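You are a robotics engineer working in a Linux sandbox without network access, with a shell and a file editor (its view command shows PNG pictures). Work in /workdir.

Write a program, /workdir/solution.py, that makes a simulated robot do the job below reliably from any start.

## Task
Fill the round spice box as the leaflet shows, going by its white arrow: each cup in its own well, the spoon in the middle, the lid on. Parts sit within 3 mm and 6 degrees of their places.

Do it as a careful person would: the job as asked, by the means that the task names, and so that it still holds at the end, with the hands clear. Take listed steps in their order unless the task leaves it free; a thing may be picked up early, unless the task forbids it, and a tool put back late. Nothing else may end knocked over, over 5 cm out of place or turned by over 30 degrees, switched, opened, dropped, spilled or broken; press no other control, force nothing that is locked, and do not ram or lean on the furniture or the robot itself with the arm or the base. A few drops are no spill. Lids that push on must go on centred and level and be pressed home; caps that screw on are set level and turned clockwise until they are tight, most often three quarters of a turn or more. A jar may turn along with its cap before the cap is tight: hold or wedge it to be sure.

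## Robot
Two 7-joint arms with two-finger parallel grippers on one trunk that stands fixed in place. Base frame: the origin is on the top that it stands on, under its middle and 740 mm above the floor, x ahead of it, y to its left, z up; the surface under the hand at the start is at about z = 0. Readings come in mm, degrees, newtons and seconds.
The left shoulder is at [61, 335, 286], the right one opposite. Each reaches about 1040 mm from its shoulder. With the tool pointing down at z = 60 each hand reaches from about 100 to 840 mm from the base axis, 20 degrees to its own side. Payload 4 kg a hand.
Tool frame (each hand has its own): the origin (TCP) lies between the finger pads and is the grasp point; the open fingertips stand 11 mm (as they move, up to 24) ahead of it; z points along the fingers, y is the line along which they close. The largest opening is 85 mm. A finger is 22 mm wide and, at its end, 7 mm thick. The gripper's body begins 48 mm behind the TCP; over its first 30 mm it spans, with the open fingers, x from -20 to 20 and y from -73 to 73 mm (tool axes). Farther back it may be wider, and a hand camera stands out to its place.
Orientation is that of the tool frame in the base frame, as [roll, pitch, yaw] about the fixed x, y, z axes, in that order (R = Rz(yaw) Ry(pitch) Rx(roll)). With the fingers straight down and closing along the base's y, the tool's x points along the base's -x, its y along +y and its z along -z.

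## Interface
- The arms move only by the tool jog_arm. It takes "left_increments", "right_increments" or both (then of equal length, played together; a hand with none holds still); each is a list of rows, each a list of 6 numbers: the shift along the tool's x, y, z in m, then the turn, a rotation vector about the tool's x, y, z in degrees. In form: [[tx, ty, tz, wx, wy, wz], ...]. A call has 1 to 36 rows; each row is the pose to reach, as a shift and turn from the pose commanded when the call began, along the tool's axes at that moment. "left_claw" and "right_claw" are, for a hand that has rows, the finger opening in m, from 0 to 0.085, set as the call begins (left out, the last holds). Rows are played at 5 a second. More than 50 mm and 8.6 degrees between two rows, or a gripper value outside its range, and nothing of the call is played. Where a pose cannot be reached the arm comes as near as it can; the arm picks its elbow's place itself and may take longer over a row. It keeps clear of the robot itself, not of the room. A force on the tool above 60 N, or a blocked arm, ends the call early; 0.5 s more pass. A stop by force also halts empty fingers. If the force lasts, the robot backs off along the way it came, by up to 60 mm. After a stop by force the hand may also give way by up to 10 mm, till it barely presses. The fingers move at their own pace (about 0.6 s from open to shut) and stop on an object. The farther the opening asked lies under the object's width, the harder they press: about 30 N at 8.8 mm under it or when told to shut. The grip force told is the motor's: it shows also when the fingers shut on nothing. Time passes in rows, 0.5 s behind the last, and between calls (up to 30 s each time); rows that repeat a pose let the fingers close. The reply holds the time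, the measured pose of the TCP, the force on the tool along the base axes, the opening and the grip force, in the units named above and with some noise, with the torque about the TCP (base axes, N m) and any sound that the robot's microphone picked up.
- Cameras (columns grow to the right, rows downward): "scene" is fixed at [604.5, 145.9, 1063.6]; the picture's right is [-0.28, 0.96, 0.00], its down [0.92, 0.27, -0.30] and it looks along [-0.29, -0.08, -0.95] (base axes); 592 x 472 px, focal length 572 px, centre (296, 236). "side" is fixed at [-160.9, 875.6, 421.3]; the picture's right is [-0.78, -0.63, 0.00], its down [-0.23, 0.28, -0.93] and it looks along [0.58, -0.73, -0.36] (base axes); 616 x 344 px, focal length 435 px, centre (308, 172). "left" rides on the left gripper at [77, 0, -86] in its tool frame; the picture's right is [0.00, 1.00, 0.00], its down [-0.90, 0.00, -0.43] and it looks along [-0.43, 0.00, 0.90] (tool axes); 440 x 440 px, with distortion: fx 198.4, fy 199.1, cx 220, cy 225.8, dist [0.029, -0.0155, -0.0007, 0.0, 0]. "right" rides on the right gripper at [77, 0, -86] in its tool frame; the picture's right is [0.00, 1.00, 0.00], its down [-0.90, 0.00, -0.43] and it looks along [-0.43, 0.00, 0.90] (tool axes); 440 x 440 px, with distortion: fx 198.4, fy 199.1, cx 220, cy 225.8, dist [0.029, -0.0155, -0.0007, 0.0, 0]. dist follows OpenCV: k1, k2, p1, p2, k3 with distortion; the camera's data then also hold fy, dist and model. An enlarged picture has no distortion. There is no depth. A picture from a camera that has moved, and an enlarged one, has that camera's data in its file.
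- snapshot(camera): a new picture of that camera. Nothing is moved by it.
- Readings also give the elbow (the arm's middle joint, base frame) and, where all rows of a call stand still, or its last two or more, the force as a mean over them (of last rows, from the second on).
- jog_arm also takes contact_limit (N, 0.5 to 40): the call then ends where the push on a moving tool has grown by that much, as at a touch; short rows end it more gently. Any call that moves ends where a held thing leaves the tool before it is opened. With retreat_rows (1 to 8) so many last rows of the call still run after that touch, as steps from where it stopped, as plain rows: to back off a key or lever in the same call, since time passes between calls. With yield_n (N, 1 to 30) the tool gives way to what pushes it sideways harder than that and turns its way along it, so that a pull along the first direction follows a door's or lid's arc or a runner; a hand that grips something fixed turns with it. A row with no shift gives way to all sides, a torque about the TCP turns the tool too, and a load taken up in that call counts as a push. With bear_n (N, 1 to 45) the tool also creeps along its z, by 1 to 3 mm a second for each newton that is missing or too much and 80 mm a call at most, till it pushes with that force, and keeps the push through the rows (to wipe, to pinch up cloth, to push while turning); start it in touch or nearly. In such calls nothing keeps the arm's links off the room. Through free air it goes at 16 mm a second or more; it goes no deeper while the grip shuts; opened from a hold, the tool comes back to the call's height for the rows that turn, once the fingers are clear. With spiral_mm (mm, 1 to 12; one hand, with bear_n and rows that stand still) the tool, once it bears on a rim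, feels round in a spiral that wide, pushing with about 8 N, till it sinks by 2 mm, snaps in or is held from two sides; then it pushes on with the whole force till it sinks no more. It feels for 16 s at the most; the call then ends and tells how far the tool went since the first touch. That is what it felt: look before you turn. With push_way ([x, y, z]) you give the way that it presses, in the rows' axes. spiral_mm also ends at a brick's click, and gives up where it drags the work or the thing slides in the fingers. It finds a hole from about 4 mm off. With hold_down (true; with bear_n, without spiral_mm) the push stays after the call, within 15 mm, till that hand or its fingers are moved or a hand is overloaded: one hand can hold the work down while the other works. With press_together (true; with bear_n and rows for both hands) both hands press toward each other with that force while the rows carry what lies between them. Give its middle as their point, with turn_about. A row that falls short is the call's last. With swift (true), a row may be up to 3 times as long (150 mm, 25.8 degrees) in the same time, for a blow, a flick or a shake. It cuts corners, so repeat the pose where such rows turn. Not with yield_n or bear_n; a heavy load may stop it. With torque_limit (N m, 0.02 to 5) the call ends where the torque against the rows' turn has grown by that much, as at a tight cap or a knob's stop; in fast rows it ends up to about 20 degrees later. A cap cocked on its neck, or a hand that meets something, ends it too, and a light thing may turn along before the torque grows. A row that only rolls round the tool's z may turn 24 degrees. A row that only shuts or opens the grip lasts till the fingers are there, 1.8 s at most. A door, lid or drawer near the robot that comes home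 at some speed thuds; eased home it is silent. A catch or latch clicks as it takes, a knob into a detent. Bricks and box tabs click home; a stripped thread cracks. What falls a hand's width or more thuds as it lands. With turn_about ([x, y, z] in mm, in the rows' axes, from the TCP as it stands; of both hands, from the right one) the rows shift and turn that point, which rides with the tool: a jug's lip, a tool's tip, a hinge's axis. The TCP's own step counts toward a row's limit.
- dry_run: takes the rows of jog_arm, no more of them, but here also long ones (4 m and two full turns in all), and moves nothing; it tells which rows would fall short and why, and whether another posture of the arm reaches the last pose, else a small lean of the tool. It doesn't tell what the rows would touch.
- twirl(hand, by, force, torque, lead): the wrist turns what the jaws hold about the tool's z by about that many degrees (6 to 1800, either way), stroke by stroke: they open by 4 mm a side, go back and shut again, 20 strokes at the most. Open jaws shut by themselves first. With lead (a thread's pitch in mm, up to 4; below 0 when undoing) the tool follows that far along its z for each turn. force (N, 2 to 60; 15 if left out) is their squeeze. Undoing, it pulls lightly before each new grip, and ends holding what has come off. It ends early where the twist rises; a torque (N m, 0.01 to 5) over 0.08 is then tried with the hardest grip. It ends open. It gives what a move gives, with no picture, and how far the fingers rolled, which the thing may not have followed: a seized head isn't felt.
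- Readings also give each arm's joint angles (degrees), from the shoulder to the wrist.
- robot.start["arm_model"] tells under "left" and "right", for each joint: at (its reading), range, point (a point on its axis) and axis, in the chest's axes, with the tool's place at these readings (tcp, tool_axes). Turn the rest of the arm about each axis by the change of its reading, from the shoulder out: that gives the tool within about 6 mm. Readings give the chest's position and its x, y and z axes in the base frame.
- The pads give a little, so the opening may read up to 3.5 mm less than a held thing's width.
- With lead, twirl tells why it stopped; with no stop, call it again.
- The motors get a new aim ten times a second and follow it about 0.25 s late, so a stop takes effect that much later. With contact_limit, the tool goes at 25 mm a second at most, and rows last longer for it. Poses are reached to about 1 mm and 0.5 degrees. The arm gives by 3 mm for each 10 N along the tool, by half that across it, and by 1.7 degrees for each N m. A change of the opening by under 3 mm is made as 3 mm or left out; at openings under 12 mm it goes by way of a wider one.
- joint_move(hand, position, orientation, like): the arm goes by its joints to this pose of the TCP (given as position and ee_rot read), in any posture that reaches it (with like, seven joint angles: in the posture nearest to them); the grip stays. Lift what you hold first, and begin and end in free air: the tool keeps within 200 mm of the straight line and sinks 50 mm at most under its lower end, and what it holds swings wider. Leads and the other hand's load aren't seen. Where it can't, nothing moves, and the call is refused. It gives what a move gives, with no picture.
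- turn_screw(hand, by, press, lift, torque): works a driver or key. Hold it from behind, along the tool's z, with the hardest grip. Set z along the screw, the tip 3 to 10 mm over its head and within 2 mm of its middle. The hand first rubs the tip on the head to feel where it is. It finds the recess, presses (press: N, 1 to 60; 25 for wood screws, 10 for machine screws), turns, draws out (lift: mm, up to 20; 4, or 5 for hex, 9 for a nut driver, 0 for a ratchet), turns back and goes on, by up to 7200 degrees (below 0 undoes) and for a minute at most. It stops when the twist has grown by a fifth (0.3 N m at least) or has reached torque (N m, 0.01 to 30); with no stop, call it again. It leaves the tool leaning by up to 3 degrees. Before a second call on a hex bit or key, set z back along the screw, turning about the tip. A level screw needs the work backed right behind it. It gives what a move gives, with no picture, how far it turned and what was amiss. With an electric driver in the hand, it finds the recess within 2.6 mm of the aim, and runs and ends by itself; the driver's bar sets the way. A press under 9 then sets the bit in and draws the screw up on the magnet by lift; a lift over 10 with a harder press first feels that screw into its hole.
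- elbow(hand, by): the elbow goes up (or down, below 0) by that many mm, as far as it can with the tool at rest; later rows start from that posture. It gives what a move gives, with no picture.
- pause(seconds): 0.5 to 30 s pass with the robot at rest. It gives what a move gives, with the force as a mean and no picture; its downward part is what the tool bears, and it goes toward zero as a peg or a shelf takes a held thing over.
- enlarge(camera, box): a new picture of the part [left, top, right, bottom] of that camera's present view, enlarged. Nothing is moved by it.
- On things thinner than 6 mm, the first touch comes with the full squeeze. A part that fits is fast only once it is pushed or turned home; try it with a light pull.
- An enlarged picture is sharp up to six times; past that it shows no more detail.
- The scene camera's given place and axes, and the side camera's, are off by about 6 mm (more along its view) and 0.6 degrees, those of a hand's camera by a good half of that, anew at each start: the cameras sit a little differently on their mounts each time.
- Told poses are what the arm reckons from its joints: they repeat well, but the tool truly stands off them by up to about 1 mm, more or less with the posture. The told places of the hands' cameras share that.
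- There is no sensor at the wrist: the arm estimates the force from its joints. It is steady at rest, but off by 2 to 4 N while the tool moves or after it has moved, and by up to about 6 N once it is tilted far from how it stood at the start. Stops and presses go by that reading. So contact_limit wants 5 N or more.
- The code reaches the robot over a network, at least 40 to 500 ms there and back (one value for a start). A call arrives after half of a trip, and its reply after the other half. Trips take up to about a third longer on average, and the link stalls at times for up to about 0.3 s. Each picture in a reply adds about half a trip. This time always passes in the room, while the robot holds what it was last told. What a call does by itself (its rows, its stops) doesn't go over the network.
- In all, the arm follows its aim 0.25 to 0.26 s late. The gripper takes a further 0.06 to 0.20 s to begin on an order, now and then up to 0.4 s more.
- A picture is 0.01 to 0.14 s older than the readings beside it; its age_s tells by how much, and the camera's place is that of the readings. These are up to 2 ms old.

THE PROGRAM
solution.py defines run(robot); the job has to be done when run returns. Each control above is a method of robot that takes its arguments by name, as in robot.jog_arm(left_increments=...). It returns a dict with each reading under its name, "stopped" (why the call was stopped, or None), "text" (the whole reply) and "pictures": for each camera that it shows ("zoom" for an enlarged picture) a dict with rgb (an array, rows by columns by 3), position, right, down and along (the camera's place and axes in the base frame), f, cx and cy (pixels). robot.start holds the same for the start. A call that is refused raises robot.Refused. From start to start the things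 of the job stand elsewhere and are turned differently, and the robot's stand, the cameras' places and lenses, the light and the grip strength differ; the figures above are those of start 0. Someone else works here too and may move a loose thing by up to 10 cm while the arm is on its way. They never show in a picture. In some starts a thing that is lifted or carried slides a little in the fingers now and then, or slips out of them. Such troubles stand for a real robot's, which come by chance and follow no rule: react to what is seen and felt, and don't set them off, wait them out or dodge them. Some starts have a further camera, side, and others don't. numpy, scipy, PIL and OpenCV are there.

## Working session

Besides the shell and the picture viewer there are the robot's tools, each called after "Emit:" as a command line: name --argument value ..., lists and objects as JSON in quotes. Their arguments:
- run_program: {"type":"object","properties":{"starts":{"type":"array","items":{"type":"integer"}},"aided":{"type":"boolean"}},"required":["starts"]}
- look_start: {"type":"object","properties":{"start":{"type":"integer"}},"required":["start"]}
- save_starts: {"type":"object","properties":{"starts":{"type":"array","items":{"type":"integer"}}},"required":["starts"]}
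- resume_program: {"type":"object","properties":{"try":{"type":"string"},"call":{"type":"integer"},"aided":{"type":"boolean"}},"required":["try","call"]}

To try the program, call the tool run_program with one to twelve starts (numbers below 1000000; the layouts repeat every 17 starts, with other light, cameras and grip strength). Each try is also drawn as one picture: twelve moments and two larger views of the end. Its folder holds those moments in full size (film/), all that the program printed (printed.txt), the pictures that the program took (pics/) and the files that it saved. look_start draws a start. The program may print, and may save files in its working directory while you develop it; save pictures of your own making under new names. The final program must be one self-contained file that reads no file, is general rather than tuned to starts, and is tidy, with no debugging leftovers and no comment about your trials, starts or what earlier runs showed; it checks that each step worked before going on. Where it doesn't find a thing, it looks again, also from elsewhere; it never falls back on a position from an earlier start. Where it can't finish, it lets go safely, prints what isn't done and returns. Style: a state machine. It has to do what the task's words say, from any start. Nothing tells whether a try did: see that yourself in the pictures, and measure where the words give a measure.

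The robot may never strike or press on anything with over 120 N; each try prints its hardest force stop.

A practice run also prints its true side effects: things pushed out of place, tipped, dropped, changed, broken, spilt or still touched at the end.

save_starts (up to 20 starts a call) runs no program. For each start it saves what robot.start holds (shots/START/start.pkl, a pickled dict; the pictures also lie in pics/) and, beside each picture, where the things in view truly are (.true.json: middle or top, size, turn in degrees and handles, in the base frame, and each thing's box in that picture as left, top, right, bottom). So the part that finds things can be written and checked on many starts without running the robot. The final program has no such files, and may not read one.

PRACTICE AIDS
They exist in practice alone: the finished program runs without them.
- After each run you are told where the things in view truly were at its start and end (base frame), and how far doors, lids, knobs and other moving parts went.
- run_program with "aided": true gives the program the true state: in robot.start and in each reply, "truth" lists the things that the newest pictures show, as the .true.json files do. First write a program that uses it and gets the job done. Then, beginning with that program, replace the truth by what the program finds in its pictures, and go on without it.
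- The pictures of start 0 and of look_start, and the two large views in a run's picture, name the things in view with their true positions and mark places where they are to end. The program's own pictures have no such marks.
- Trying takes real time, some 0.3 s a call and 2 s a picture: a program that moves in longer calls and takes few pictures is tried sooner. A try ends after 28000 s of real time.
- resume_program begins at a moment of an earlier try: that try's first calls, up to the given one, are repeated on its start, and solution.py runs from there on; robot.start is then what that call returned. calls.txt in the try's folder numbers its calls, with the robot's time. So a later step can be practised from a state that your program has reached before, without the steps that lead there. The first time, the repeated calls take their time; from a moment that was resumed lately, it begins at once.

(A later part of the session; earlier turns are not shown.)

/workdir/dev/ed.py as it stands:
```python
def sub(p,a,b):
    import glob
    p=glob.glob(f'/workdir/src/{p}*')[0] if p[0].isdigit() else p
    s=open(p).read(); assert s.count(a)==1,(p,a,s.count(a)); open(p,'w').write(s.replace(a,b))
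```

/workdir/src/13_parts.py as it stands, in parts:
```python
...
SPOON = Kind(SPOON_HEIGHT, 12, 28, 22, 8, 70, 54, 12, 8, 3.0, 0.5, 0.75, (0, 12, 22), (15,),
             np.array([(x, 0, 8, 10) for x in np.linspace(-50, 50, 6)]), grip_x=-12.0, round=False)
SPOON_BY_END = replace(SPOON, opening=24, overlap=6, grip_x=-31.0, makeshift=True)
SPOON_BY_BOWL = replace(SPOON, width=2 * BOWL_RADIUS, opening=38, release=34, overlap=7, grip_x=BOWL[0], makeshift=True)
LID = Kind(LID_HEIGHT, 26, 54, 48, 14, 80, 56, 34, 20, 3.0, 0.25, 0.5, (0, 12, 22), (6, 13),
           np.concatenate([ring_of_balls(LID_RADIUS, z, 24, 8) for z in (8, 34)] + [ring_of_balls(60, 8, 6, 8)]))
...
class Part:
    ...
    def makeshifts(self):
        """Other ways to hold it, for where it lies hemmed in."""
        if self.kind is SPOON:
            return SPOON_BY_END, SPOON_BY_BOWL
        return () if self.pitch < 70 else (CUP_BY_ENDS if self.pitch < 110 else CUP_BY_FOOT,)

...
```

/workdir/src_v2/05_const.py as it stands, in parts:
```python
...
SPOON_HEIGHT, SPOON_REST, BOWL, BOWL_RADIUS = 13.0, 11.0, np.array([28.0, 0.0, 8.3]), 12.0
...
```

```bash
cd /workdir; cat src/50_bench.py; cat src/14_plan.py
```

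```text
# ---------------------------------------------------------------- what is known of the table

SCAN_RADIUS = 140.0


class Bench:
    """The table and the things on it, as last seen."""

    def __init__(self, rig):
        self.rig = rig
        self.box = self.leaflet = None            # each an origin and axes
        self.leaflet_seen_closely = False
        self.wells = self.spoon_turn = None       # as read from the leaflet
        self.loose, self.seated = {}, []
        self.last_places = {}                     # of the parts that were lost
        self.scanned = {}                         # the places scanned for each part that fell
        self.mirages, self.clutter = [], np.zeros((0, 3))
        self.table = np.concatenate([circle(210, 12, centre=hand.arm.base)[0][:, :2] for hand in rig.hands.values()])
        x, y = np.meshgrid(*(np.arange(low, high, 30.0) for low, high in WORK_AREA.T))
        self.cells = np.column_stack([x.ravel(), y.ravel(), np.zeros(x.size)])
        self.times_seen, self.bare = np.zeros(len(self.cells)), np.zeros(len(self.cells), bool)

    def left_to_do(self):
        return [name for name in (*(self.wells or SPICES), "spoon", "lid") if name not in self.seated]

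    def goal(self, name):
        origin, yaw = self.box[0], bearing(self.box[1][:, 0])
        if name == "lid":
            return Part(name, LID, origin + LEDGE_TOP * UP)
        if name == "spoon":
            return Part(name, SPOON, origin + SLOT_FLOOR * UP, yaw + self.spoon_turn)
        return Part(name, CUP, origin + WELL_RING * heading(yaw + WELL_ANGLES[self.wells.index(name)]) + WELL_FLOOR * UP)

    def filled(self):
        return [self.wells.index(name) for name in self.seated if name in SPICES]

    def contents(self):
        """The parts in the box, as obstacles."""
        return [obstacle for name in self.seated for obstacle in self.goal(name).obstacles()]

    def edges(self):
        """The table's outline as rows of outward normal and offset. It takes in all that is known to stand on it."""
        feet = [part.foot for part in self.loose.values()] + [pose[0] for pose in (self.box, self.leaflet) if pose]
        points = np.concatenate([self.table] + [circle(150, 8, centre=foot)[0][:, :2] for foot in feet])
        return ConvexHull(points).equations * (1, 1, -1)

    def on_table(self, points, margin=0.0):
        edges = self.edges()
        return (points[..., :2] @ edges[:, :2].T < edges[:, 2] - margin).all(-1)

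    def unexplained(self, points):
        """Those of the points that lie on the table and away from the box and the loose parts."""
        keep = self.on_table(points)
        for foot, radius in [(part.foot, 150 if part.kind is LID else 70) for part in self.loose.values()] + ([(self.box[0], 160)] if self.box else []):
            keep &= length((points - foot)[:, :2]) > radius
        return points[keep]

    def obstacles(self, but=None):
        """All that an arm has to keep clear of. Beyond the table's edges, except behind the robot, there may be walls."""
        found = [TABLE, *MAST, *self.neighbours(but)] + [wall((x, y, 0), offset) for x, y, offset in self.edges() if x > -0.5]
        found += [column(point, 18, 60) for point in self.unexplained(self.clutter)]
        if self.box:
            found.append(column(self.box[0], BOX_RADIUS, BOX_TOP - 1))
        if self.leaflet:
            origin, axes = self.leaflet
            return found + [block(origin + SHEET_HEIGHT / 2 * axes[:, 1], axes, (SHEET_WIDTH / 2 + 8, SHEET_HEIGHT / 2 + 5, 12))]
        return found + [block((850, 0, 0), np.eye(3), (500, 1000, 270))]

    def look(self, hand=None, wanted=None, picture=None):
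        """Takes in a wide view and gives the names of the parts that it shows."""
        view = self.rig.survey(hand, picture)
        if not view.useful:
            return []
        if hand:
            hand.table_tone = view.table_tone
        self.note_leaflet(view, hand)
        points = np.concatenate([self.table, table_points(view)])
        self.table = cv2.approxPolyDP(cv2.convexHull(np.float32(points)), 6, True)[:, 0]
        self.note_box(view, hand)
        self.times_seen += view.covers(self.cells)
        around = self.cells[:, None] + np.concatenate([circle(radius, 10)[0] for radius in (20, 45)])
        self.bare = np.where(view.sees(around).all(1), table_like(view.colours(around, view.tones)).all(1), self.bare)
        shown = self.note_parts(view, hand, wanted)
        if not hand:
            self.clutter = self.unexplained(find_clutter(view))
        return shown

    def note_leaflet(self, view, hand):
        if not self.wells or (hand and not self.leaflet_seen_closely):
            found = find_leaflet(view)
            if found and found[2] > 0.45:
                if hand or not self.leaflet:
                    self.leaflet, self.leaflet_seen_closely = found[:2], hand is not None
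                if not self.wells:
                    self.wells, self.spoon_turn = read_panel(view, *found[:2]) or (None, None)
        if self.leaflet:
            corners = np.array([(x * SHEET_WIDTH / 2, y * SHEET_HEIGHT, 0) for x in np.linspace(-1, 1, 5) for y in (0, 0.5, 1)])
            view.blank(np.column_stack([self.leaflet[0] + corners @ self.leaflet[1].T, np.full(len(corners), 4.0)]))

    def note_box(self, view, hand):
        found = find_box(view, self.filled(), self.contents(), self.box)
        if found and found[2] > 0.5:
            if not self.box or length((found[0] - self.box[0])[:2]) > (7 if hand else 45) or length(found[1] - self.box[1]).max() > 0.1:
                self.box = at_height(found[0], 0), found[1]

    def track_box(self, view, obstacles):
        """Measures the box near where it is thought to be; True if it is there."""
        origin, axes, share = fit_box(view, self.filled(), *self.box, np.array([6, 6, 0.5, 0, 0, 3]), (8, 6, 4, 3, 2, 1.5),
                                      obstacles + self.contents(), 40)
        if share > 0.45:
            self.box = at_height(origin, 0), axes
        return share > 0.45

    def credit(self, part):
        """How far a sighting is to be believed at this place."""
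        others = [other.foot for other in self.loose.values() if other.name != part.name and other.kind is CUP]
        if not self.on_table(part.foot) or (part.name == WHITE and any(length(part.foot - foot) < 44 for foot in others)):
            return 0.0
        in_box = self.box and length((part.foot - self.box[0])[:2]) < BOX_RADIUS
        return 0.65 ** (bool(in_box) + sum(name == part.name and length(foot - part.foot) < 25 for name, foot in self.mirages))

    def note_parts(self, view, hand, wanted):
        names = sorted(self.left_to_do(), key=lambda name: name == WHITE)
        found, shown = find_parts(view, names), []
        if wanted in self.last_places:
            found += [option for z in (2.0, 20.0, 38.0) for option in find_parts(view, [wanted], z)]
        for name in names:
            options = sorted(((score * self.credit(part), part) for score, part in found if part.name == name), key=lambda o: -o[0])
            options, known = [part for score, part in options if score > LIKELY], self.loose.get(name)
            near = [part for part in options if known and length((part.foot - known.foot)[:2]) < 45]
            if near or (options and (not known or (view.covers(known.foot) and not (known.share and name in self.scanned)))):
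                shown.append(name)
                stands = near and known.share and (known.pitch or length((near[0].foot - known.foot)[:2]) < 20)
                if not near or (hand and not stands):
                    self.loose[name] = (near or options)[0]
        return shown

    def neighbours(self, name):
        """All other parts, as obstacles."""
        return self.contents() + [obstacle for other, part in self.loose.items() if other != name for obstacle in part.obstacles()]

    def note_fallen(self, name, place, views, table_tone):
        """Seeks a part that has fallen near this place, however it lies, in views from several sides."""
        steps, others = np.arange(-SCAN_RADIUS, SCAN_RADIUS, 4.0), self.neighbours(name)
        spots = place + [(x, y, 0) for x in steps for y in steps if np.hypot(x, y) < SCAN_RADIUS]
        if name == "lid":
            part = find_fallen_lid(views, spots, self.box[0])
        elif name == "spoon":
            part = find_fallen_spoon(views, spots, table_tone, others)
        else:
            middles = (spots[:, None] + np.arange(19, 62, 8)[:, None] * UP).reshape(-1, 3)
            solids = [TABLE, column(self.box[0], BOX_RADIUS, WELL_FLOOR + 4), *others]
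            room = np.min([distance_to(solid, middles) for solid in solids], 0)
            part = find_bare_cup(views, name, middles[(room > 13) & (room < 33)], table_tone, others)
            part = max(part, part.reversed(), key=lambda part: openness(views, part, table_tone, others))
        if part.share > part.kind.least_share:
            self.loose[name] = part

    def hazard(self, points):
        """How bad it is to carry a cup over these points: if it slips there, it may topple off what lies below."""
        def room(obstacles, z):
            return np.min([distance_to(obstacle, at_height(points, z)) for obstacle in obstacles], 0)

        over_part = np.exp(-np.maximum(room([*self.neighbours(None), *MAST], 12) - CUP_RADIUS, 0) / 4)
        over_box = length(points - self.box[0]) < BOX_RADIUS + CUP_RADIUS
        hemmed = (room(self.obstacles()[1:], 70) < 28) | (room(self.obstacles()[1:], 170) < 75) | ~self.on_table(points, 60)
        for hand in self.rig.hands.values():
            hemmed |= length(points - hand.arm.base) < 170
        return over_part + 0.25 * over_box + 3 * hemmed

    def resting_places(self, part):
        """Free places on the bare table, near a part, where it could be set down."""
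        cells = self.cells[self.bare]
        room = np.min([distance_to(obstacle, cells + 10 * UP) for obstacle in self.obstacles(part.name)[1:]], 0)
        for hand in self.rig.hands.values():
            room = np.minimum(room, length(cells - hand.arm.base) - 130)
        room -= length(part.kind.balls[:, :2]).max()
        costs = (length(cells - part.foot) - 4 * np.minimum(room, 110))[room > 55]
        return [Part(part.name, part.kind, cell, part.yaw) for cell in cells[room > 55][np.argsort(costs)[:25:8]]]

    def lose(self, name, place):
        """Forgets where a part is; it was last near this place."""
        self.loose.pop(name, None)
        self.last_places[name] = at_height(place, 0)
        self.times_seen[:] = 0

    def note_fall(self, name, place):
        self.lose(name, place)
        self.scanned[name] = []

    def doubt(self, name):
        """Forgets a sighting that a close look did not bear out."""
        part = self.loose.pop(name)
        self.mirages.append((name, part.foot))
        if part.pitch:
            self.note_fall(name, part.middle)
        elif name not in self.last_places:
            self.lose(name, part.foot)

    def open_cells(self):
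        """Which cells of the table a part can get to."""
        solid = MAST + [column(hand.arm.base, 60, 230) for hand in self.rig.hands.values()]
        if self.leaflet:
            yaw = bearing(self.leaflet[1][:, 1])
            solid.append(block(self.leaflet[0] + 280 * heading(yaw), turn_z(yaw), (300, SHEET_WIDTH / 2 + 60, 300)))
        return self.on_table(self.cells, 30) & np.all([distance_to(obstacle, self.cells + 40 * UP) > 15 for obstacle in solid], 0)

    def next_scan(self, name):
        """Where to scan for a fallen part: first where it fell, then the nearest ground that is neither bare nor scanned."""
        place, done = self.last_places[name], self.scanned[name]
        if done:
            cells = self.cells[self.open_cells() & ~self.bare & (length(self.cells[:, None] - done).min(1) > SCAN_RADIUS - 25)]
            weights = np.exp(-length(cells - place) / 100)
            if len(cells):
                place = cells[((length(cells[:, None] - cells) < SCAN_RADIUS - 25) @ weights).argmax()]
        done.append(place)
        return place

    def likely_places(self, name, random):
        """Points to look at for a thing, drawn by how likely it is to be there and how seldom they were seen."""
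        if name == "leaflet" and self.leaflet:
            return self.leaflet[0] + circle(PANEL_RADIUS + 20, 12, 20.0, PANEL)[0] @ self.leaflet[1].T
        tops, usable = at_height(self.cells, CUP_HEIGHT + 8), self.open_cells()
        known = np.array([part.foot for part in self.loose.values()] or [self.cells[usable].mean(0)])
        weights = 0.02 * np.exp(-length(self.cells[:, None] - known).min(1) / 100)
        if name in self.last_places:
            weights += np.exp(-length(self.cells - self.last_places[name]) / 50)
        weights *= usable * 0.05 ** np.minimum(self.times_seen, 4)
        return tops[random.choice(len(tops), 100, p=weights / weights.sum())]


# ---------------------------------------------------------------- motion planning

def spread(start, end, count):
    """Evenly spaced steps from start to end, along a new next-to-last axis."""
    return start[..., None, :] + np.linspace(0, 1, count)[:, None] * (end - start)[..., None, :]


def through(corners, count):
    """Steps along straight pieces through the corners (next-to-last axis), the first corner left out."""
    steps = spread(corners[..., :-1, :], corners[..., 1:, :], count + 1)[..., 1:, :]
    return steps.reshape(corners.shape[:-2] + (-1, corners.shape[-1]))


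def pose_axes(pose):
    """A pose is (x, y, z, yaw, lean)."""
    return tool_axes(pose[..., 3], pose[..., 4])


def shifted(pose, shift):
    return pose + np.concatenate([shift, np.zeros(np.shape(shift)[:-1] + (2,))], -1)


class Planner:
    """Finds clear postures and paths for one arm among given obstacles."""

    def __init__(self, arm, obstacles):
        self.arm, self.obstacles = arm, obstacles
        self.random = np.random.default_rng()

    def hand_cost(self, poses, width):
        """Crowding of the hand alone along paths of poses."""
        balls = placed(np.concatenate(hand_parts(width)), poses[..., :3], pose_axes(poses))
        return crowding(gaps(self.obstacles + [column(self.arm.base, 54, 230)], balls).min(-2))

    def arm_cost(self, joints, width, load=None):
        """Crowding of the arm, with the hand's load, along paths of postures, and nearness to the joint limits."""
        tcp, tool, points, _ = self.arm.forward(joints)
        hand, links = placed(np.concatenate(hand_parts(width)), tcp, tool), link_balls(points)
        if load is not None:
            hand = np.concatenate([hand, placed(load, tcp, tool)], -2)
        outer = np.concatenate([hand, links[..., 9:, :]], -2)
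        upper = links[..., None, :4, :]
        own = (length(outer[..., -15:, None, :3] - upper[..., :3]) - outer[..., -15:, None, 3] - upper[..., 3]).min((-1, -2))
        gap = np.concatenate([gaps(self.obstacles, np.concatenate([links[..., 1:, :], hand], -2)),
                              gaps([column(self.arm.base, 54, 230), rod(*self.arm.points[[1, 1]], 70)], outer),
                              own[..., None]], -1)
        slack = self.arm.slack(joints).min(-1)
        return crowding(gap.min(-2)) + crowding(slack[..., None] - 3)

    def postures(self, poses, width):
        """For each usable way to hold each pose: the pose's index, the joint angles and a cost."""
        index, swivel, flip = (a.ravel() for a in np.meshgrid(np.arange(len(poses)), (0, -20, 20, -45, 45), (1, -1)))
        joints, miss = self.arm.posture(poses[index, :3], pose_axes(poses[index]), swivel, flip)
        usable = (miss < 0.5) & (self.arm.slack(joints) > 4) & (np.abs(joints[:, 3]) > 22)
        index, swivel, joints = index[usable], swivel[usable], joints[usable]
        if not len(index):
            return index, joints, np.zeros(0)
        cost = self.arm_cost(joints[:, None], width) + 0.15 * np.abs(swivel) + 10 * np.exp(-np.abs(joints[:, 5]) / 12)
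        order = np.argsort(cost)[:np.sum(cost < BLOCKED)]
        return index[order], joints[order], cost[order]

    def track(self, joints, poses):
        """The postures that the arm takes along paths of poses, and a cost for falling short or whipping round."""
        taken, worst, axes = [joints], 0, pose_axes(poses)
        for k in range(poses.shape[-2]):
            joints, miss = self.arm.follow(joints, poses[..., k, :3], axes[..., k, :, :])
            worst = np.maximum(worst, miss)
            taken.append(joints)
        taken = np.stack(taken, -2)
        travel = np.abs(np.diff(taken, axis=-2))
        stretched = np.abs(taken[..., 3]).min(-1) < 18
        whipping = np.maximum(travel[..., :6].max((-1, -2)) - 12, 0)
        return taken, BLOCKED * ((worst > 2.0) | stretched) + 0.03 * travel.sum((-1, -2)) + 4 * whipping

    def search(self, start, end, scatter, cost_of, good=60.0):
        """Corners of the cheapest path found from start to end: straight if that is good, else by two detour points."""
        best = spread(start, end, 4)
        best_cost = cost_of(best[None])[0]
        if best_cost < good:
            return best[[0, 3]], best_cost
        for scale in (0.5, 1.0, 1.5, 1.0, 0.6, 1.5, 1.0, 0.5):
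            tries = np.repeat(best[None], 90, 0)
            noise = self.random.normal(size=(90, 3, len(start))) * scatter * scale * self.random.random((90, 1, 1))
            tries[:, 1:3] += noise[:, :2] + noise[:, 2:]
            costs = cost_of(tries)
            if costs.min() < best_cost:
                best, best_cost = tries[costs.argmin()], costs.min()
            if best_cost < 2 * good:
                break
        return best, best_cost

    def joint_path(self, start, end, width):
        """Postures to pass through with the empty hand, or None."""
        ends = self.arm_cost(np.array([start, end])[:, None], width)

        def cost_of(corners):
            steps = through(corners, 10)
            if ends[0] >= BLOCKED:
                steps = steps[:, 4:]
            return self.arm_cost(steps, width) - ends[ends < BLOCKED].sum() + 0.02 * np.abs(np.diff(corners, axis=1)).sum((1, 2))

        corners, cost = self.search(start, end, np.array([25, 20, 20, 20, 15, 20, 15.0]), cost_of, good=25.0)
        return corners[1:] if cost + ends[ends < BLOCKED].sum() < BLOCKED else None

    def carry_cost(self, joints, corners, part, drop, steps=24):
        """Cost of carrying a part through the corners and of lowering it by `drop` at the last one."""
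        taken, cost = self.track(joints, through(corners, steps // (corners.shape[1] - 1)))
        cost = cost + self.arm_cost(taken[:, 1:], part.kind.width, part.kind.load(corners[0, 0, 4]))
        last = corners[:, -1]
        taken, lowering = self.track(taken[:, -1], spread(last, shifted(last, -drop * UP), 4)[:, 1:])
        return cost + lowering + self.arm_cost(taken, part.kind.release)

    def carry(self, joints, starts, costs, part, goal):
        """The best way to bring a part over its goal from any of the lifted starts: index, corners and cost."""
        kind, lean = part.kind, starts[0, 4]
        drop = kind.carry_height - goal.foot[2]
        if kind.round:
            yaws = np.arange(0.0, 360.0, 12.0)
        else:
            yaws = np.unique(np.round(wrapped(starts[:, 3] + goal.yaw - part.yaw), 2))
        ends = goal.grasps(yaws, lean)
        end_costs = self.hand_cost(spread(ends, shifted(ends, drop * UP), 3), kind.release)
        reached = np.isin(np.arange(len(ends)), self.postures(ends, kind.release)[0])
        pairs = []
        for i, start in enumerate(starts):
            swing = wrapped(bearing(goal.foot - self.arm.base) - bearing(start[:3] - self.arm.base))
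            for j in np.flatnonzero(reached & (end_costs < BLOCKED)):
                if kind.round or abs(wrapped(yaws[j] - start[3] - goal.yaw + part.yaw)) < 0.1:
                    for roll in wrapped(yaws[j] - start[3] - swing) + np.array([-360, 0, 360]):
                        if abs(roll) < 300:
                            pairs.append((costs[i] + end_costs[j] + 0.06 * abs(roll), i, j, start[3] + swing + roll))
        if not pairs:
            return 0, None, np.inf
        pairs = np.array(sorted(pairs))
        pairs = pairs[np.unique(np.linspace(0, 1, 130) ** 2.5 * (len(pairs) - 1) // 1 + np.arange(130)).astype(int) % len(pairs)]
        index = pairs[:, 1].astype(int)
        ends = shifted(ends[pairs[:, 2].astype(int)], drop * UP)
        ends[:, 3] = pairs[:, 3]
        corners = np.stack([starts[index], ends], 1)
        totals = costs[index] + self.carry_cost(joints[index], corners, part, drop)
        order = np.argsort(totals)
        best = index[order[0]], corners[order[0]], totals[order[0]]
        for k in order[[0, len(order) // 8, len(order) // 3]] if best[2] >= BLOCKED else ():
            def cost_of(tries):
                tries[..., 2] = np.maximum(tries[..., 2], corners[k, :, 2].min())
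                return self.carry_cost(np.repeat(joints[index[k]][None], len(tries), 0), tries, part, drop)

            found, cost = self.search(*corners[k], np.array([70, 70, 60, 30, 0.0]), cost_of, good=80.0)
            if cost + costs[index[k]] < best[2]:
                best = index[k], found, cost + costs[index[k]]
            if best[2] < BLOCKED:
                break
        return best

    def skirt(self, joints, corners, cost, part, goal, hazard):
        """A way with the same ends that passes over less, if there is one. `hazard` rates the ground under given points."""
        middle, half = corners[[0, -1], :2].mean(0), 200 + length((corners[-1] - corners[0])[:2]) / 2
        ticks = np.arange(-half, half + 10, 5.0)
        ground = hazard(np.stack([*np.meshgrid(middle[0] + ticks, middle[1] + ticks, indexing="ij"), np.zeros((len(ticks),) * 2)], -1))

        def exposure(starts, ends):
            cells = np.clip((spread(starts, ends, 40) - middle + half) / 5 + 0.5, 0, len(ticks) - 1).astype(int)
            return length(ends - starts) * (0.08 + ground[cells[..., 0], cells[..., 1]].mean(-1)) + 4

        best = cost + exposure(corners[:-1, :2], corners[1:, :2]).sum(), corners
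        for _ in range(6):
            nodes = np.concatenate([corners[[0, -1], :2], middle + self.random.uniform(-half, half, (160, 2))])
            totals, before = dijkstra(exposure(nodes[:, None], nodes[None]), indices=1, return_predecessors=True)
            path = [0]
            while path[-1] != 1:
                path.append(before[path[-1]])
            gone = np.cumsum(np.append(0, length(np.diff(nodes[path], axis=0)) + 1e-6))
            way = np.column_stack([nodes[path], corners[0, 2:] + np.outer(gone / gone[-1], (corners[-1] - corners[0])[2:])])
            if totals[0] < best[0]:
                total = totals[0] + self.carry_cost(joints[None], way[None], part, part.kind.carry_height - goal.foot[2], 48)[0]
                best = min(best, (total, way), key=lambda option: option[0])
        return best[1]

    def pick(self, part, goal, lean, posture, shunned):
        """The best grasp at this lean, for an arm now in this posture, from which the part can be brought to its goal, or None."""
        kind = part.kind
        grasps = part.grasps(part.grasp_yaws(), lean)
        grasps = grasps[(np.abs(grasps[:, 4]) < 70) & (np.abs(wrapped(grasps[:, 3:4] - np.array(shunned))) > 15).all(1)]
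        hovers = shifted(grasps, -kind.hover * pose_axes(grasps)[..., 2])
        crowded = self.hand_cost(spread(hovers, grasps, 4), part.opening) if len(grasps) else np.zeros(0)
        clear = crowded < BLOCKED
        grasps, hovers, crowded = grasps[clear], hovers[clear], crowded[clear]
        index, joints, _ = self.postures(hovers, part.opening) if clear.any() else ((), None, None)
        if not len(index):
            return None
        grasps, hovers, crowded = grasps[index], hovers[index], crowded[index]
        taken, costs = self.track(joints, spread(hovers, grasps, 5)[:, 1:])
        costs = costs + self.arm_cost(taken, part.opening) + 0.7 * part.skew(grasps[:, 3]) ** 2
        costs = costs + 0.1 * np.abs(joints[:, 2]) + 0.03 * np.abs(joints - posture).sum(-1)
        lifts = np.stack([part.lifts(grasps[:, 3], lean, backward) for backward in (False, True)])
        count = 2 + int(abs(part.pitch) / 10)
        tracks = [self.track(taken[:, -1], through(lift, count)) for lift in lifts]
        resting = gaps(self.obstacles, placed(kind.balls, part.foot, part.axes))
        rising = Planner(self.arm, [obstacle for obstacle, gap in zip(self.obstacles, resting) if gap > 2])
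        lifting = np.array([cost + rising.arm_cost(path[:, count:], kind.width, kind.load(lean)) + 10 * backward
                            for backward, (path, cost) in enumerate(tracks)])
        way, rows = lifting.argmin(0), np.arange(len(costs))
        lifts, costs = lifts[way, rows], costs + lifting[way, rows]
        lifted = np.array([path[:, -1] for path, _ in tracks])[way, rows]
        order = np.argsort(costs)
        order = order[costs[order] < BLOCKED]
        order = order[np.sort(np.unique(index[order] * 2 + (joints[order, 5] > 0), return_index=True)[1])][:16]
        if not len(order):
            return None
        best, _, cost = self.carry(lifted[order], lifts[order, -1], costs[order], part, goal)
        k = order[best]
        return Pick(part, lean, joints[k], hovers[k], grasps[k], bool(way[k]), crowded[k], cost) if cost < BLOCKED else None
```

```bash
cd /workdir; cat dev/inj_slip.py dev/inj_topple.py dev/trace.py dev/sum.py; ls runs | tail -12; cat src/40_hand.py
```

```text
def inject():
    """Lets parts go while they move, several times each, on the way that was planned from where they first lay."""
    rng = np.random.default_rng(); done = Counter(); bring = Job.bring; first = {}
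    def truth(self):
        r = self.rig.call('snapshot', camera='scene'); r2 = self.rig.call('snapshot', camera=self.hand.name)
        key = {'spoon': 'spice spoon', 'lid': 'clear lid'}.get(self.wanted, self.wanted + ' cup')
        return ' '.join(f"{[round(c) for c in t['centre']]} tilt {t.get('tilt')}" for t in [t for t in r.get('truth', []) + r2.get('truth', []) if t['name'] == key][-1:])
    def dropping(self, goals):
        name, hand = self.wanted, self.hand
        if done[name] >= WHICH.get(name, 0) or not self.held.placeable or sys._getframe(1).f_code.co_name != 'carry': return bring(self, goals)
        done[name] += 1
        start = first.setdefault(name, self.in_hand()); goal = goals[0]
        share = rng.uniform(*SPAN)
        spot = Part(name, goal.kind, at_height(start.foot + share * (goal.foot - start.foot) + rng.normal(0, 6, 3), 50), start.yaw + share * wrapped(goal.yaw - start.yaw))
        if not bring(self, [spot]): return bring(self, goals)
        way = (goal.foot - start.foot) * (1, 1, 0); way /= length(way); before = truth(self)
        hand.glide([shifted(hand.pose, -66 * way)])
        hand.jog(shifted(hand.pose, np.outer([20, 42, 64, 86, 100], way)), self.held.kind.release + 8)
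        for key in [key for key in self.visits if key[0] == name]: del self.visits[key]
        raise Setback(f'DROP{done[name]} from {before[-8:]} to ' + truth(self))
    Job.bring = dropping
    finish = Job.finish
    def finishing(self):
        self.wanted = 'spoon'; print('end spoon', truth(self)); return finish(self)
    Job.finish = finishing
WHICH, SPAN = {'spoon': 6, 'lid': 3}, (0.45, 1.0)

def inject():
    """Drops every cup once, half over the edge of another thing."""
    rng = np.random.default_rng(); done = Counter(); bring = Job.bring
    def dropping(self, goals):
        if done[self.wanted] >= 3 or self.held.toppled or self.wanted not in SPICES or False: return bring(self, goals)
        part = self.in_hand(); b = self.bench
        cups = [p.foot for p in b.loose.values() if p.kind is CUP] + [b.goal(n).foot for n in b.seated]
        if self.wanted != WHITE and not done[self.wanted] and rng.random() < SKIP: done[self.wanted] = 9; return bring(self, goals)
        done[self.wanted] += 1
        for _ in range(10):
            spot = cups[rng.integers(len(cups))] + rng.uniform(27, 40) * heading(rng.uniform(0, 360))
            _, corners, cost = self.planner().carry(self.hand.joints[None], self.hand.pose[None], np.zeros(1), part, Part(part.name, CUP, at_height(spot, 50)))
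            if cost < BLOCKED: break
        else: return bring(self, goals)
        self.hand.glide(corners[1:]); self.hand.set_opening(self.held.kind.release)
        r = self.rig.call('snapshot', camera='scene'); r2 = self.rig.call('snapshot', camera=self.hand.name)
        t = [t for t in r.get('truth', []) + r2.get('truth', []) if t['name'] == self.wanted + ' cup'][-1:]
        if t and t[0].get('tilt', 0) > 15: done[self.wanted] = 9
        raise Setback(f'DROP at {np.round(spot[:2])} ' + ' '.join(f"{t['centre']} tilt {t.get('tilt')}" for t in t))
    Job.bring = dropping
LIMIT, SKIP = 8, 0.6


# ---- development wrapper
import pickle, sys, time, traceback
np.set_printoptions(precision=1, suppress=True, linewidth=200)
LOG = []
OUT = open('out.txt', 'w')
_print = print
def dbg(*a): _print(*a, file=OUT, flush=True)
def print(*a): dbg('!!', *a); _print(*a)
class Recorder:
    def __init__(self, robot):
        self._r = robot; self.start = robot.start; self.Refused = robot.Refused
        LOG.append(('start', {}, robot.start))
    def __getattr__(self, name):
        def f(**k):
            r = getattr(self._r, name)(**k)
            LOG.append((name, k, r))
            if name in ('jog_arm', 'joint_move') and r['stopped'] and 'as much as was asked' not in r['stopped']: dbg('   #', len(LOG)-1, name, 'stopped:', r['stopped'])
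            return r
        return f
KINDS = [k for k, v in list(globals().items()) if isinstance(v, Kind)]
def traced(state):
    f = getattr(Job, state.value, None)
    if f is None: return
    def g(self):
        t = time.process_time(); n = len(LOG)
        b = copy(self.bench); b.rig = None
        extra = {k: v for k, v in pickle.loads(pickle.dumps({**b.__dict__, 'loose': {}})).items()} if state in (State.APPROACH, State.CARRY, State.SET_DOWN) else {}
        pack = lambda p: p and (p.name, [k for k in KINDS if globals()[k] is p.kind][0], p.foot, p.yaw, p.pitch, p.share)
        LOG.append(('note', (state.value, self.wanted, self.hand and self.hand.name, dict(readings=self.rig.readings, box=self.bench.box,
                    loose={k: (p.foot, p.yaw) for k, p in self.bench.loose.items()}, mounts={k: h.camera.mount for k, h in self.rig.hands.items()}, table=self.bench.table, bench=extra,
                    parts=[pack(p) for p in self.bench.loose.values()], held=pack(self.held), grip=self.grip, shunned=list(self.shunned))), {}))
        try: return f(self)
        except Setback: raise
        except Exception:
            dbg('!! EXC', traceback.format_exc()[-700:]); raise
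        finally:
            x = ''
            if state is State.APPROACH and self.pick: x = f'{self.pick.grasp} lean {self.pick.lean:.0f} {[k for k in KINDS if globals()[k] is self.pick.part.kind][0]} crowd {self.pick.crowding:.0f} cost {self.pick.cost:.0f}'
            if state is State.INSPECT and self.wanted in self.bench.loose: p = self.bench.loose[self.wanted]; x = f'{p.foot} yaw {p.yaw:.0f} pitch {p.pitch:.0f}'
            if state is State.SCAN and self.wanted in self.bench.loose: p = self.bench.loose[self.wanted]; x = f'middle {p.middle} yaw {p.yaw:.0f} pitch {p.pitch:.0f}'
            if state is State.SEAT: x = f'{min([np.array(r[self.hand.name + "_position"]) for k, a, r in LOG[n:] if k == "jog_arm"], key=lambda p: p[2]) - self.seat_pose[:3]} w {self.hand.width}'
            if state is State.SURVEY: x = f'wells {self.bench.wells} missing {[n for n in self.bench.left_to_do() if n not in self.bench.loose]}'
            if state is State.CALIBRATE: x = f'{np.round(self.hand.camera.mount, 2).tolist()} {self.bench.box[0]}'
            if state is not State.CHOOSE: dbg(f'{n} t={self.rig.readings["clock"]:.0f} cpu={time.process_time()-t:.1f} {self.wanted} {state.value} {x}')
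    setattr(Job, state.value, g)
for s in State: traced(s)
_fit = fit_body
def fit_body(view, shape, origin, axes, *a, **k):
    o, ax, q = _fit(view, shape, origin, axes, *a, **k)
    who = sys._getframe(1).f_code.co_name
    if (who == 'measure' and a[1][0] == 4) or (who == 'fit_box' and sys._getframe(2).f_code.co_name == 'track_box'):
        dbg(f'      {who} at {o} d={o-origin} rot={Rotation.from_matrix(ax @ axes.T).as_rotvec(degrees=True)} share={q:.2f}')
    return o, ax, q
_held = measure_held
def measure_held(view, part, frame):
    o, ax = _held(view, part, frame); dbg(f'      held at {o} d={(o-part.foot)@frame} rot={Rotation.from_matrix(ax @ part.axes.T).as_rotvec(degrees=True)@frame}'); return o, ax
_ftc, _open = find_bare_cup, openness
def find_bare_cup(*a):
    p = _ftc(*a); dbg(f'      toppled {p.middle} yaw {p.yaw:.0f} pitch {p.pitch:.0f} share {p.share:.2f}'); return p
def openness(v, p, *a):
    q = _open(v, p, *a); dbg(f'      openness yaw {p.yaw:.0f}: {q:.2f}'); return q
def run(robot):
    try:
        if 'inject' in globals(): inject()
        Job(Recorder(robot)).run()
    except Exception:
        print(traceback.format_exc()[-900:])
    finally: pickle.dump(LOG, open('log.pkl', 'wb'))
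import sys,glob,re
for d in sorted(glob.glob(f'/workdir/runs/{sys.argv[1]}_*'),key=lambda d:int(d.split('start')[1])):
    L=open(d+'/out.txt').read().splitlines(); ev=[]
    from collections import Counter
    c=Counter(); last=''
    for l in L:
        m=re.match(r'(\d+) t=(\d+) cpu=([\d.]+) (.*?) (survey|search|scan|calibrate|approach|inspect|grasp|carry|align|seat|release|verify|set_down|recover|give_up|finish)',l)
        if m:
            c[m[4],m[5]]+=1; last=m[1]
            if float(m[3])>14: ev.append(f'slow {m[4]} {m[5]} {m[3]}')
        if l.startswith('!!') and 'is filled' not in l: ev.append(f'[{last}]'+re.sub(r'stopped in row \d+ \(\w+ hand\): |; the commanded.*','',l[3:])[:110])
    rep=[f'{a} {b}x{n}' for (a,b),n in c.items() if (n>1 and b in('approach','align','calibrate')) or b in('search','scan')]
    print(d.split('/')[-1],'OK' if L and 'is filled' in L[-1] else 'FAIL','|',', '.join(rep),'|',' ; '.join(ev))
025_start332
026_start333
026_start334
026_start335
026_start336
026_start337
026_start338
027_start339
027_start340
027_start341
027_start342
027_start343


# ---------------------------------------------------------------- the robot

class Setback(Exception):
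    """A step did not go as planned."""


class Rig:
    """The robot with its latest readings."""

    def __init__(self, robot):
        self.robot, self.readings = robot, robot.start
        self.hands = {name: Hand(self, name) for name in HANDS}

    def call(self, control, **arguments):
        try:
            reply = getattr(self.robot, control)(**arguments)
        except self.robot.Refused as refusal:
            raise Setback(f"{control} was refused: {refusal}") from refusal
        if "left_position" in reply:
            self.readings = reply
        return reply

    def other(self, hand):
        return next(other for other in self.hands.values() if other is not hand)

    def nearest(self, points):
        return min(self.hands.values(), key=lambda hand: length(np.array(points) - hand.arm.base).sum())

    def survey(self, hand=None, picture=None):
        """A wide view from a hand's camera, or from the scene camera: a new one unless its picture is given."""
        camera = hand.name if hand else "scene"
        picture = picture or self.call("snapshot", camera=camera)["pictures"][camera]
        bodies = [balls for each in self.hands.values() for balls in each.silhouettes(each is hand)]
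        return Survey(picture, hand.camera.mount if hand else np.zeros(6), hand.gripper() if hand else (), bodies + MAST_BALLS)


class Hand:
    """One arm with its gripper. It keeps track of the commanded pose, from which the rows of a jog count."""

    def __init__(self, rig, name):
        self.rig, self.name = rig, name
        self.arm = Arm(rig.readings["arm_model"][name], rig.readings["chest position"], rig.readings["chest axes"])
        self.aim = self.position, self.axes
        self.camera = View(rig.readings["pictures"][name]).carried(-self.position @ self.axes, self.axes.T)
        self.calibrated = self.parked = False
        self.trouble = self.table_tone = None

    def reading(self, key):
        return np.array(self.rig.readings[f"{self.name}_{key}"], float)

    @property
    def position(self):
        return self.reading("position")

    @property
    def axes(self):
        return Rotation.from_euler("xyz", self.reading("ee_rot"), degrees=True).as_matrix()

    @property
    def joints(self):
        return self.reading("joint angles")

    @property
    def width(self):
        return float(np.clip(self.reading("width"), 0, 85))

    @property
    def pose(self):
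        """The commanded pose as (x, y, z, yaw, lean)."""
        position, axes = self.aim
        return np.append(position, [bearing(axes[:, 1]) + 90, np.degrees(np.arctan2(axes[2, 0], -axes[2, 2]))])

    def arrive(self, position, axes, reply):
        """Notes where a move has ended; True if that is where it should."""
        miss, twist = length(self.position - position), length(self.axes - axes).max()
        self.parked, self.trouble = False, reply["stopped"] or f"the {self.name} arm fell short"
        exact = not reply["stopped"] and miss < 1.8 and twist < 0.015
        self.aim = (position, axes) if exact else (self.position, self.axes)
        return not reply["stopped"] and miss < 8 and twist < 0.06

    def rows(self, poses):
        position, axes = self.aim
        turns = Rotation.from_matrix(axes.T @ pose_axes(poses)).as_rotvec(degrees=True)
        return {f"{self.name}_increments": np.column_stack([(poses[:, :3] - position) @ axes / 1000, turns]).tolist()}

    def jog(self, poses, opening=None, **options):
        if opening is not None:
            options[f"{self.name}_claw"] = opening / 1000
        reply = self.rig.call("jog_arm", **self.rows(poses), **options)
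        return self.arrive(poses[-1, :3], pose_axes(poses[-1]), reply)

    def steps(self, corners, stride):
        """Rows from the commanded pose through the corners, easing in and out of each piece."""
        start, steps = self.pose, []
        corners = np.array(corners, float)
        corners[:, 3] -= 360 * np.round((corners[0, 3] - start[3]) / 360)
        for end in corners:
            count = int(np.ceil(max(length(end[:3] - start[:3]) / stride, length(end[3:] - start[3:]) / 6, 1)))
            shares = np.cumsum([0.5] + [1] * (count - 1) + [0.5]) / count if count > 1 else np.ones(1)
            steps.append(start + shares[:, None] * (end - start))
            start = end
        return np.concatenate(steps + [[start, start]])

    def glide(self, corners, stride=22.0, opening=None):
        """Moves through free air."""
        steps = self.steps(corners, stride)
        for poses in np.array_split(steps, -(-len(steps) // 28)):
            if len(steps) > 14 and "would fall short" in self.rig.call("dry_run", **self.rows(poses))["text"]:
                raise Setback(f"the {self.name} arm cannot follow its path")
            if not self.jog(poses, opening):
                raise Setback(self.trouble)

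    def feel(self, pose, stride=4.0, limit=9.0):
        """Moves straight to a pose, or until something is touched; True if nothing was."""
        stride = max(stride, length(pose[:3] - self.pose[:3]) / 30)
        return self.jog(self.steps([pose], stride), contact_limit=limit)

    def shift(self, vector):
        """Moves a short way without turning, however the tool stands."""
        position, axes = self.aim
        rows = [[*(share * vector @ axes / 1000), 0.0, 0.0, 0.0] for share in (0.1, 0.3, 0.5, 0.7, 0.9, 1, 1, 1)]
        self.arrive(position + vector, axes, self.rig.call("jog_arm", **{f"{self.name}_increments": rows}))

    def spiral(self):
        """Bears down and feels round for the hole."""
        reply = self.rig.call("jog_arm", **self.rows(np.array([self.pose] * 4)), bear_n=9, spiral_mm=4,
                              push_way=(-UP @ self.axes).tolist())
        self.arrive(self.position, self.axes, reply)

    def set_opening(self, opening):
        self.jog(np.array([self.pose] * 4), opening)

    def swing(self, postures):
        """Goes through postures by the joints, in pieces that keep the tool near a straight line."""
        pieces = []
        for start, end in zip([self.joints, *postures], postures):
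            for count in range(1, 7):
                stops = spread(start, end, count + 1)
                tcp = self.arm.forward(spread(stops[:-1], stops[1:], 9))[0]
                chords = spread(tcp[:, 0], tcp[:, -1], 9)
                if length(tcp - chords).max() < 90 and (chords[..., 2].min(1) - tcp[..., 2].min(1)).max() < 20:
                    break
            pieces.extend(stops[1:])
        for joints in pieces:
            position, axes = self.arm.forward(joints)[:2]
            orientation = Rotation.from_matrix(axes).as_euler("xyz", degrees=True)
            reply = self.rig.call("joint_move", hand=self.name, position=position.tolist(),
                                  orientation=orientation.tolist(), like=joints.tolist())
            if not self.arrive(position, axes, reply):
                raise Setback(self.trouble)

    def obstacles(self):
        """This arm, as it stands, as obstacles for the other."""
        tcp, axes, points, _ = self.arm.forward(self.joints)
        shoulder, elbow, wrist = points[[1, 3, 5]]
        return [column(self.arm.base, 75, 360), rod(shoulder, elbow, 75), rod(elbow, wrist, 72),
                rod(wrist, tcp - 110 * axes[:, 2], 100), rod(tcp - 60 * axes[:, 2], tcp - 30 * axes[:, 2], 80)]

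    def silhouettes(self, own_camera):
        """This arm as convex sets of balls that may hide the table from a camera."""
        links = link_balls(self.arm.forward(self.joints)[2])
        hand = [placed(balls, self.position, self.axes) for balls in hand_parts(self.width)[:5 if own_camera else None]]
        return hand + [links[i:i + 2] for i in range(len(links) - 1)] + [np.array([(*self.arm.base[:2], z, 46) for z in (46, 230)])]

    def gripper(self):
        return gripper_blocks(self.position, self.axes, self.width)

    def holds(self, kind):
        return abs(self.width - kind.width) < 4.5 and self.reading("gripper_force") > 4

    def close_up(self, point, radius):
        """An enlarged view of what lies this far round a point."""
        window = self.camera.carried(self.position, self.axes).window(point, radius)
        return View(self.rig.call("enlarge", camera=self.name, box=window)["pictures"]["zoom"], self.camera.mount, self.gripper())
```

```bash
cd /workdir; cat dev/ed.py; python3 - <<'E'
exec(open('dev/ed.py').read())
sub('13','''SPOON_BY_END = replace(SPOON, opening=24, overlap=6, grip_x=-31.0, makeshift=True)
SPOON_BY_BOWL = replace(SPOON, width=2 * BOWL_RADIUS, opening=38, release=34, overlap=7, grip_x=BOWL[0], makeshift=True)
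''','''SPOON_BY_TIPS = [replace(SPOON, opening=21, overlap=6, grip_x=x, makeshift=True) for x in (-12.0, -31.0, 2.0)]
''')
sub('13','return SPOON_BY_END, SPOON_BY_BOWL','return SPOON_BY_TIPS')
E
grep -n "343" -r /dev/null; grep -n "spoon" runs/027_start343/out.txt | tail -50 | cut -c1-170
```

```text
def sub(p,a,b):
    import glob
    p=glob.glob(f'/workdir/src/{p}*')[0] if p[0].isdigit() else p
    s=open(p).read(); assert s.count(a)==1,(p,a,s.count(a)); open(p,'w').write(s.replace(a,b))
211:!! spoon: it is not where it was seen
212:615 t=839 cpu=0.9 spoon recover 
213:619 t=873 cpu=2.8 spoon scan 
214:636 t=882 cpu=1.1 spoon search 
215:642 t=909 cpu=4.1 spoon scan 
216:659 t=914 cpu=1.0 spoon search 
217:663 t=944 cpu=3.7 spoon scan middle [362.5  68.4   6.7] yaw 13 pitch 0
218:681 t=944 cpu=0.3 spoon approach 
219:!! spoon: the left hand has no way to grasp it
220:682 t=949 cpu=0.4 spoon recover 
221:687 t=953 cpu=0.4 spoon approach 
222:!! spoon: the right hand has no way to grasp it
223:688 t=953 cpu=0.7 spoon recover 
224:691 t=980 cpu=4.4 spoon scan middle [355.4  85.9  44.6] yaw 14 pitch 0
225:709 t=989 cpu=0.4 spoon approach [343.7  82.9  67.1 194.3   0. ] lean 0 SPOON crowd 4 cost 78
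228:712 t=994 cpu=2.5 spoon inspect 
229:!! spoon: it is not where it was seen
230:718 t=997 cpu=1.0 spoon recover 
231:722 t=1036 cpu=4.9 spoon scan 
232:740 t=1054 cpu=0.9 spoon search 
233:748 t=1103 cpu=6.7 spoon scan middle [299.2  84.4  44.5] yaw 9 pitch 0
234:775 t=1112 cpu=0.7 spoon approach [287.4  82.5  67.  189.3   0. ] lean 0 SPOON crowd 3 cost 83
237:778 t=1117 cpu=3.9 spoon inspect 
238:!! spoon: it is not where it was seen
239:784 t=1122 cpu=1.8 spoon recover 
240:788 t=1157 cpu=3.4 spoon scan middle [350.3 104.3  26.4] yaw 11 pitch 0
241:808 t=1165 cpu=0.4 spoon approach [338.5 102.   48.9 191.3   0. ] lean 0 SPOON crowd 4 cost 79
244:811 t=1169 cpu=2.3 spoon inspect 
245:!! spoon: it is not where it was seen
246:817 t=1173 cpu=1.0 spoon recover 
247:821 t=1208 cpu=3.9 spoon scan 
248:841 t=1221 cpu=0.9 spoon search 
249:848 t=1250 cpu=6.5 spoon scan 
250:865 t=1267 cpu=1.5 spoon search 
251:873 t=1302 cpu=5.7 spoon scan 
252:895 t=1313 cpu=1.5 spoon search 
253:900 t=1348 cpu=9.6 spoon scan middle [361.9  68.8   7.4] yaw 14 pitch 0
254:921 t=1357 cpu=0.5 spoon approach 
255:!! spoon: the left hand has no way to grasp it
256:922 t=1357 cpu=1.7 spoon recover 
257:925 t=1357 cpu=0.5 spoon approach 
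258:!! spoon: the right hand has no way to grasp it
259:926 t=1357 cpu=1.1 spoon recover 
260:929 t=1379 cpu=5.7 spoon scan 
261:944 t=1395 cpu=2.3 spoon search 
262:951 t=1432 cpu=7.6 spoon scan middle [307.5  49.6  44.3] yaw 16 pitch 0
263:970 t=1437 cpu=0.0 spoon give_up 
264:!! end spoon [362, 68, 7] tilt 0
265:974 t=1444 cpu=0.1 spoon finish 
266:!! Not done: spoon, lid
```

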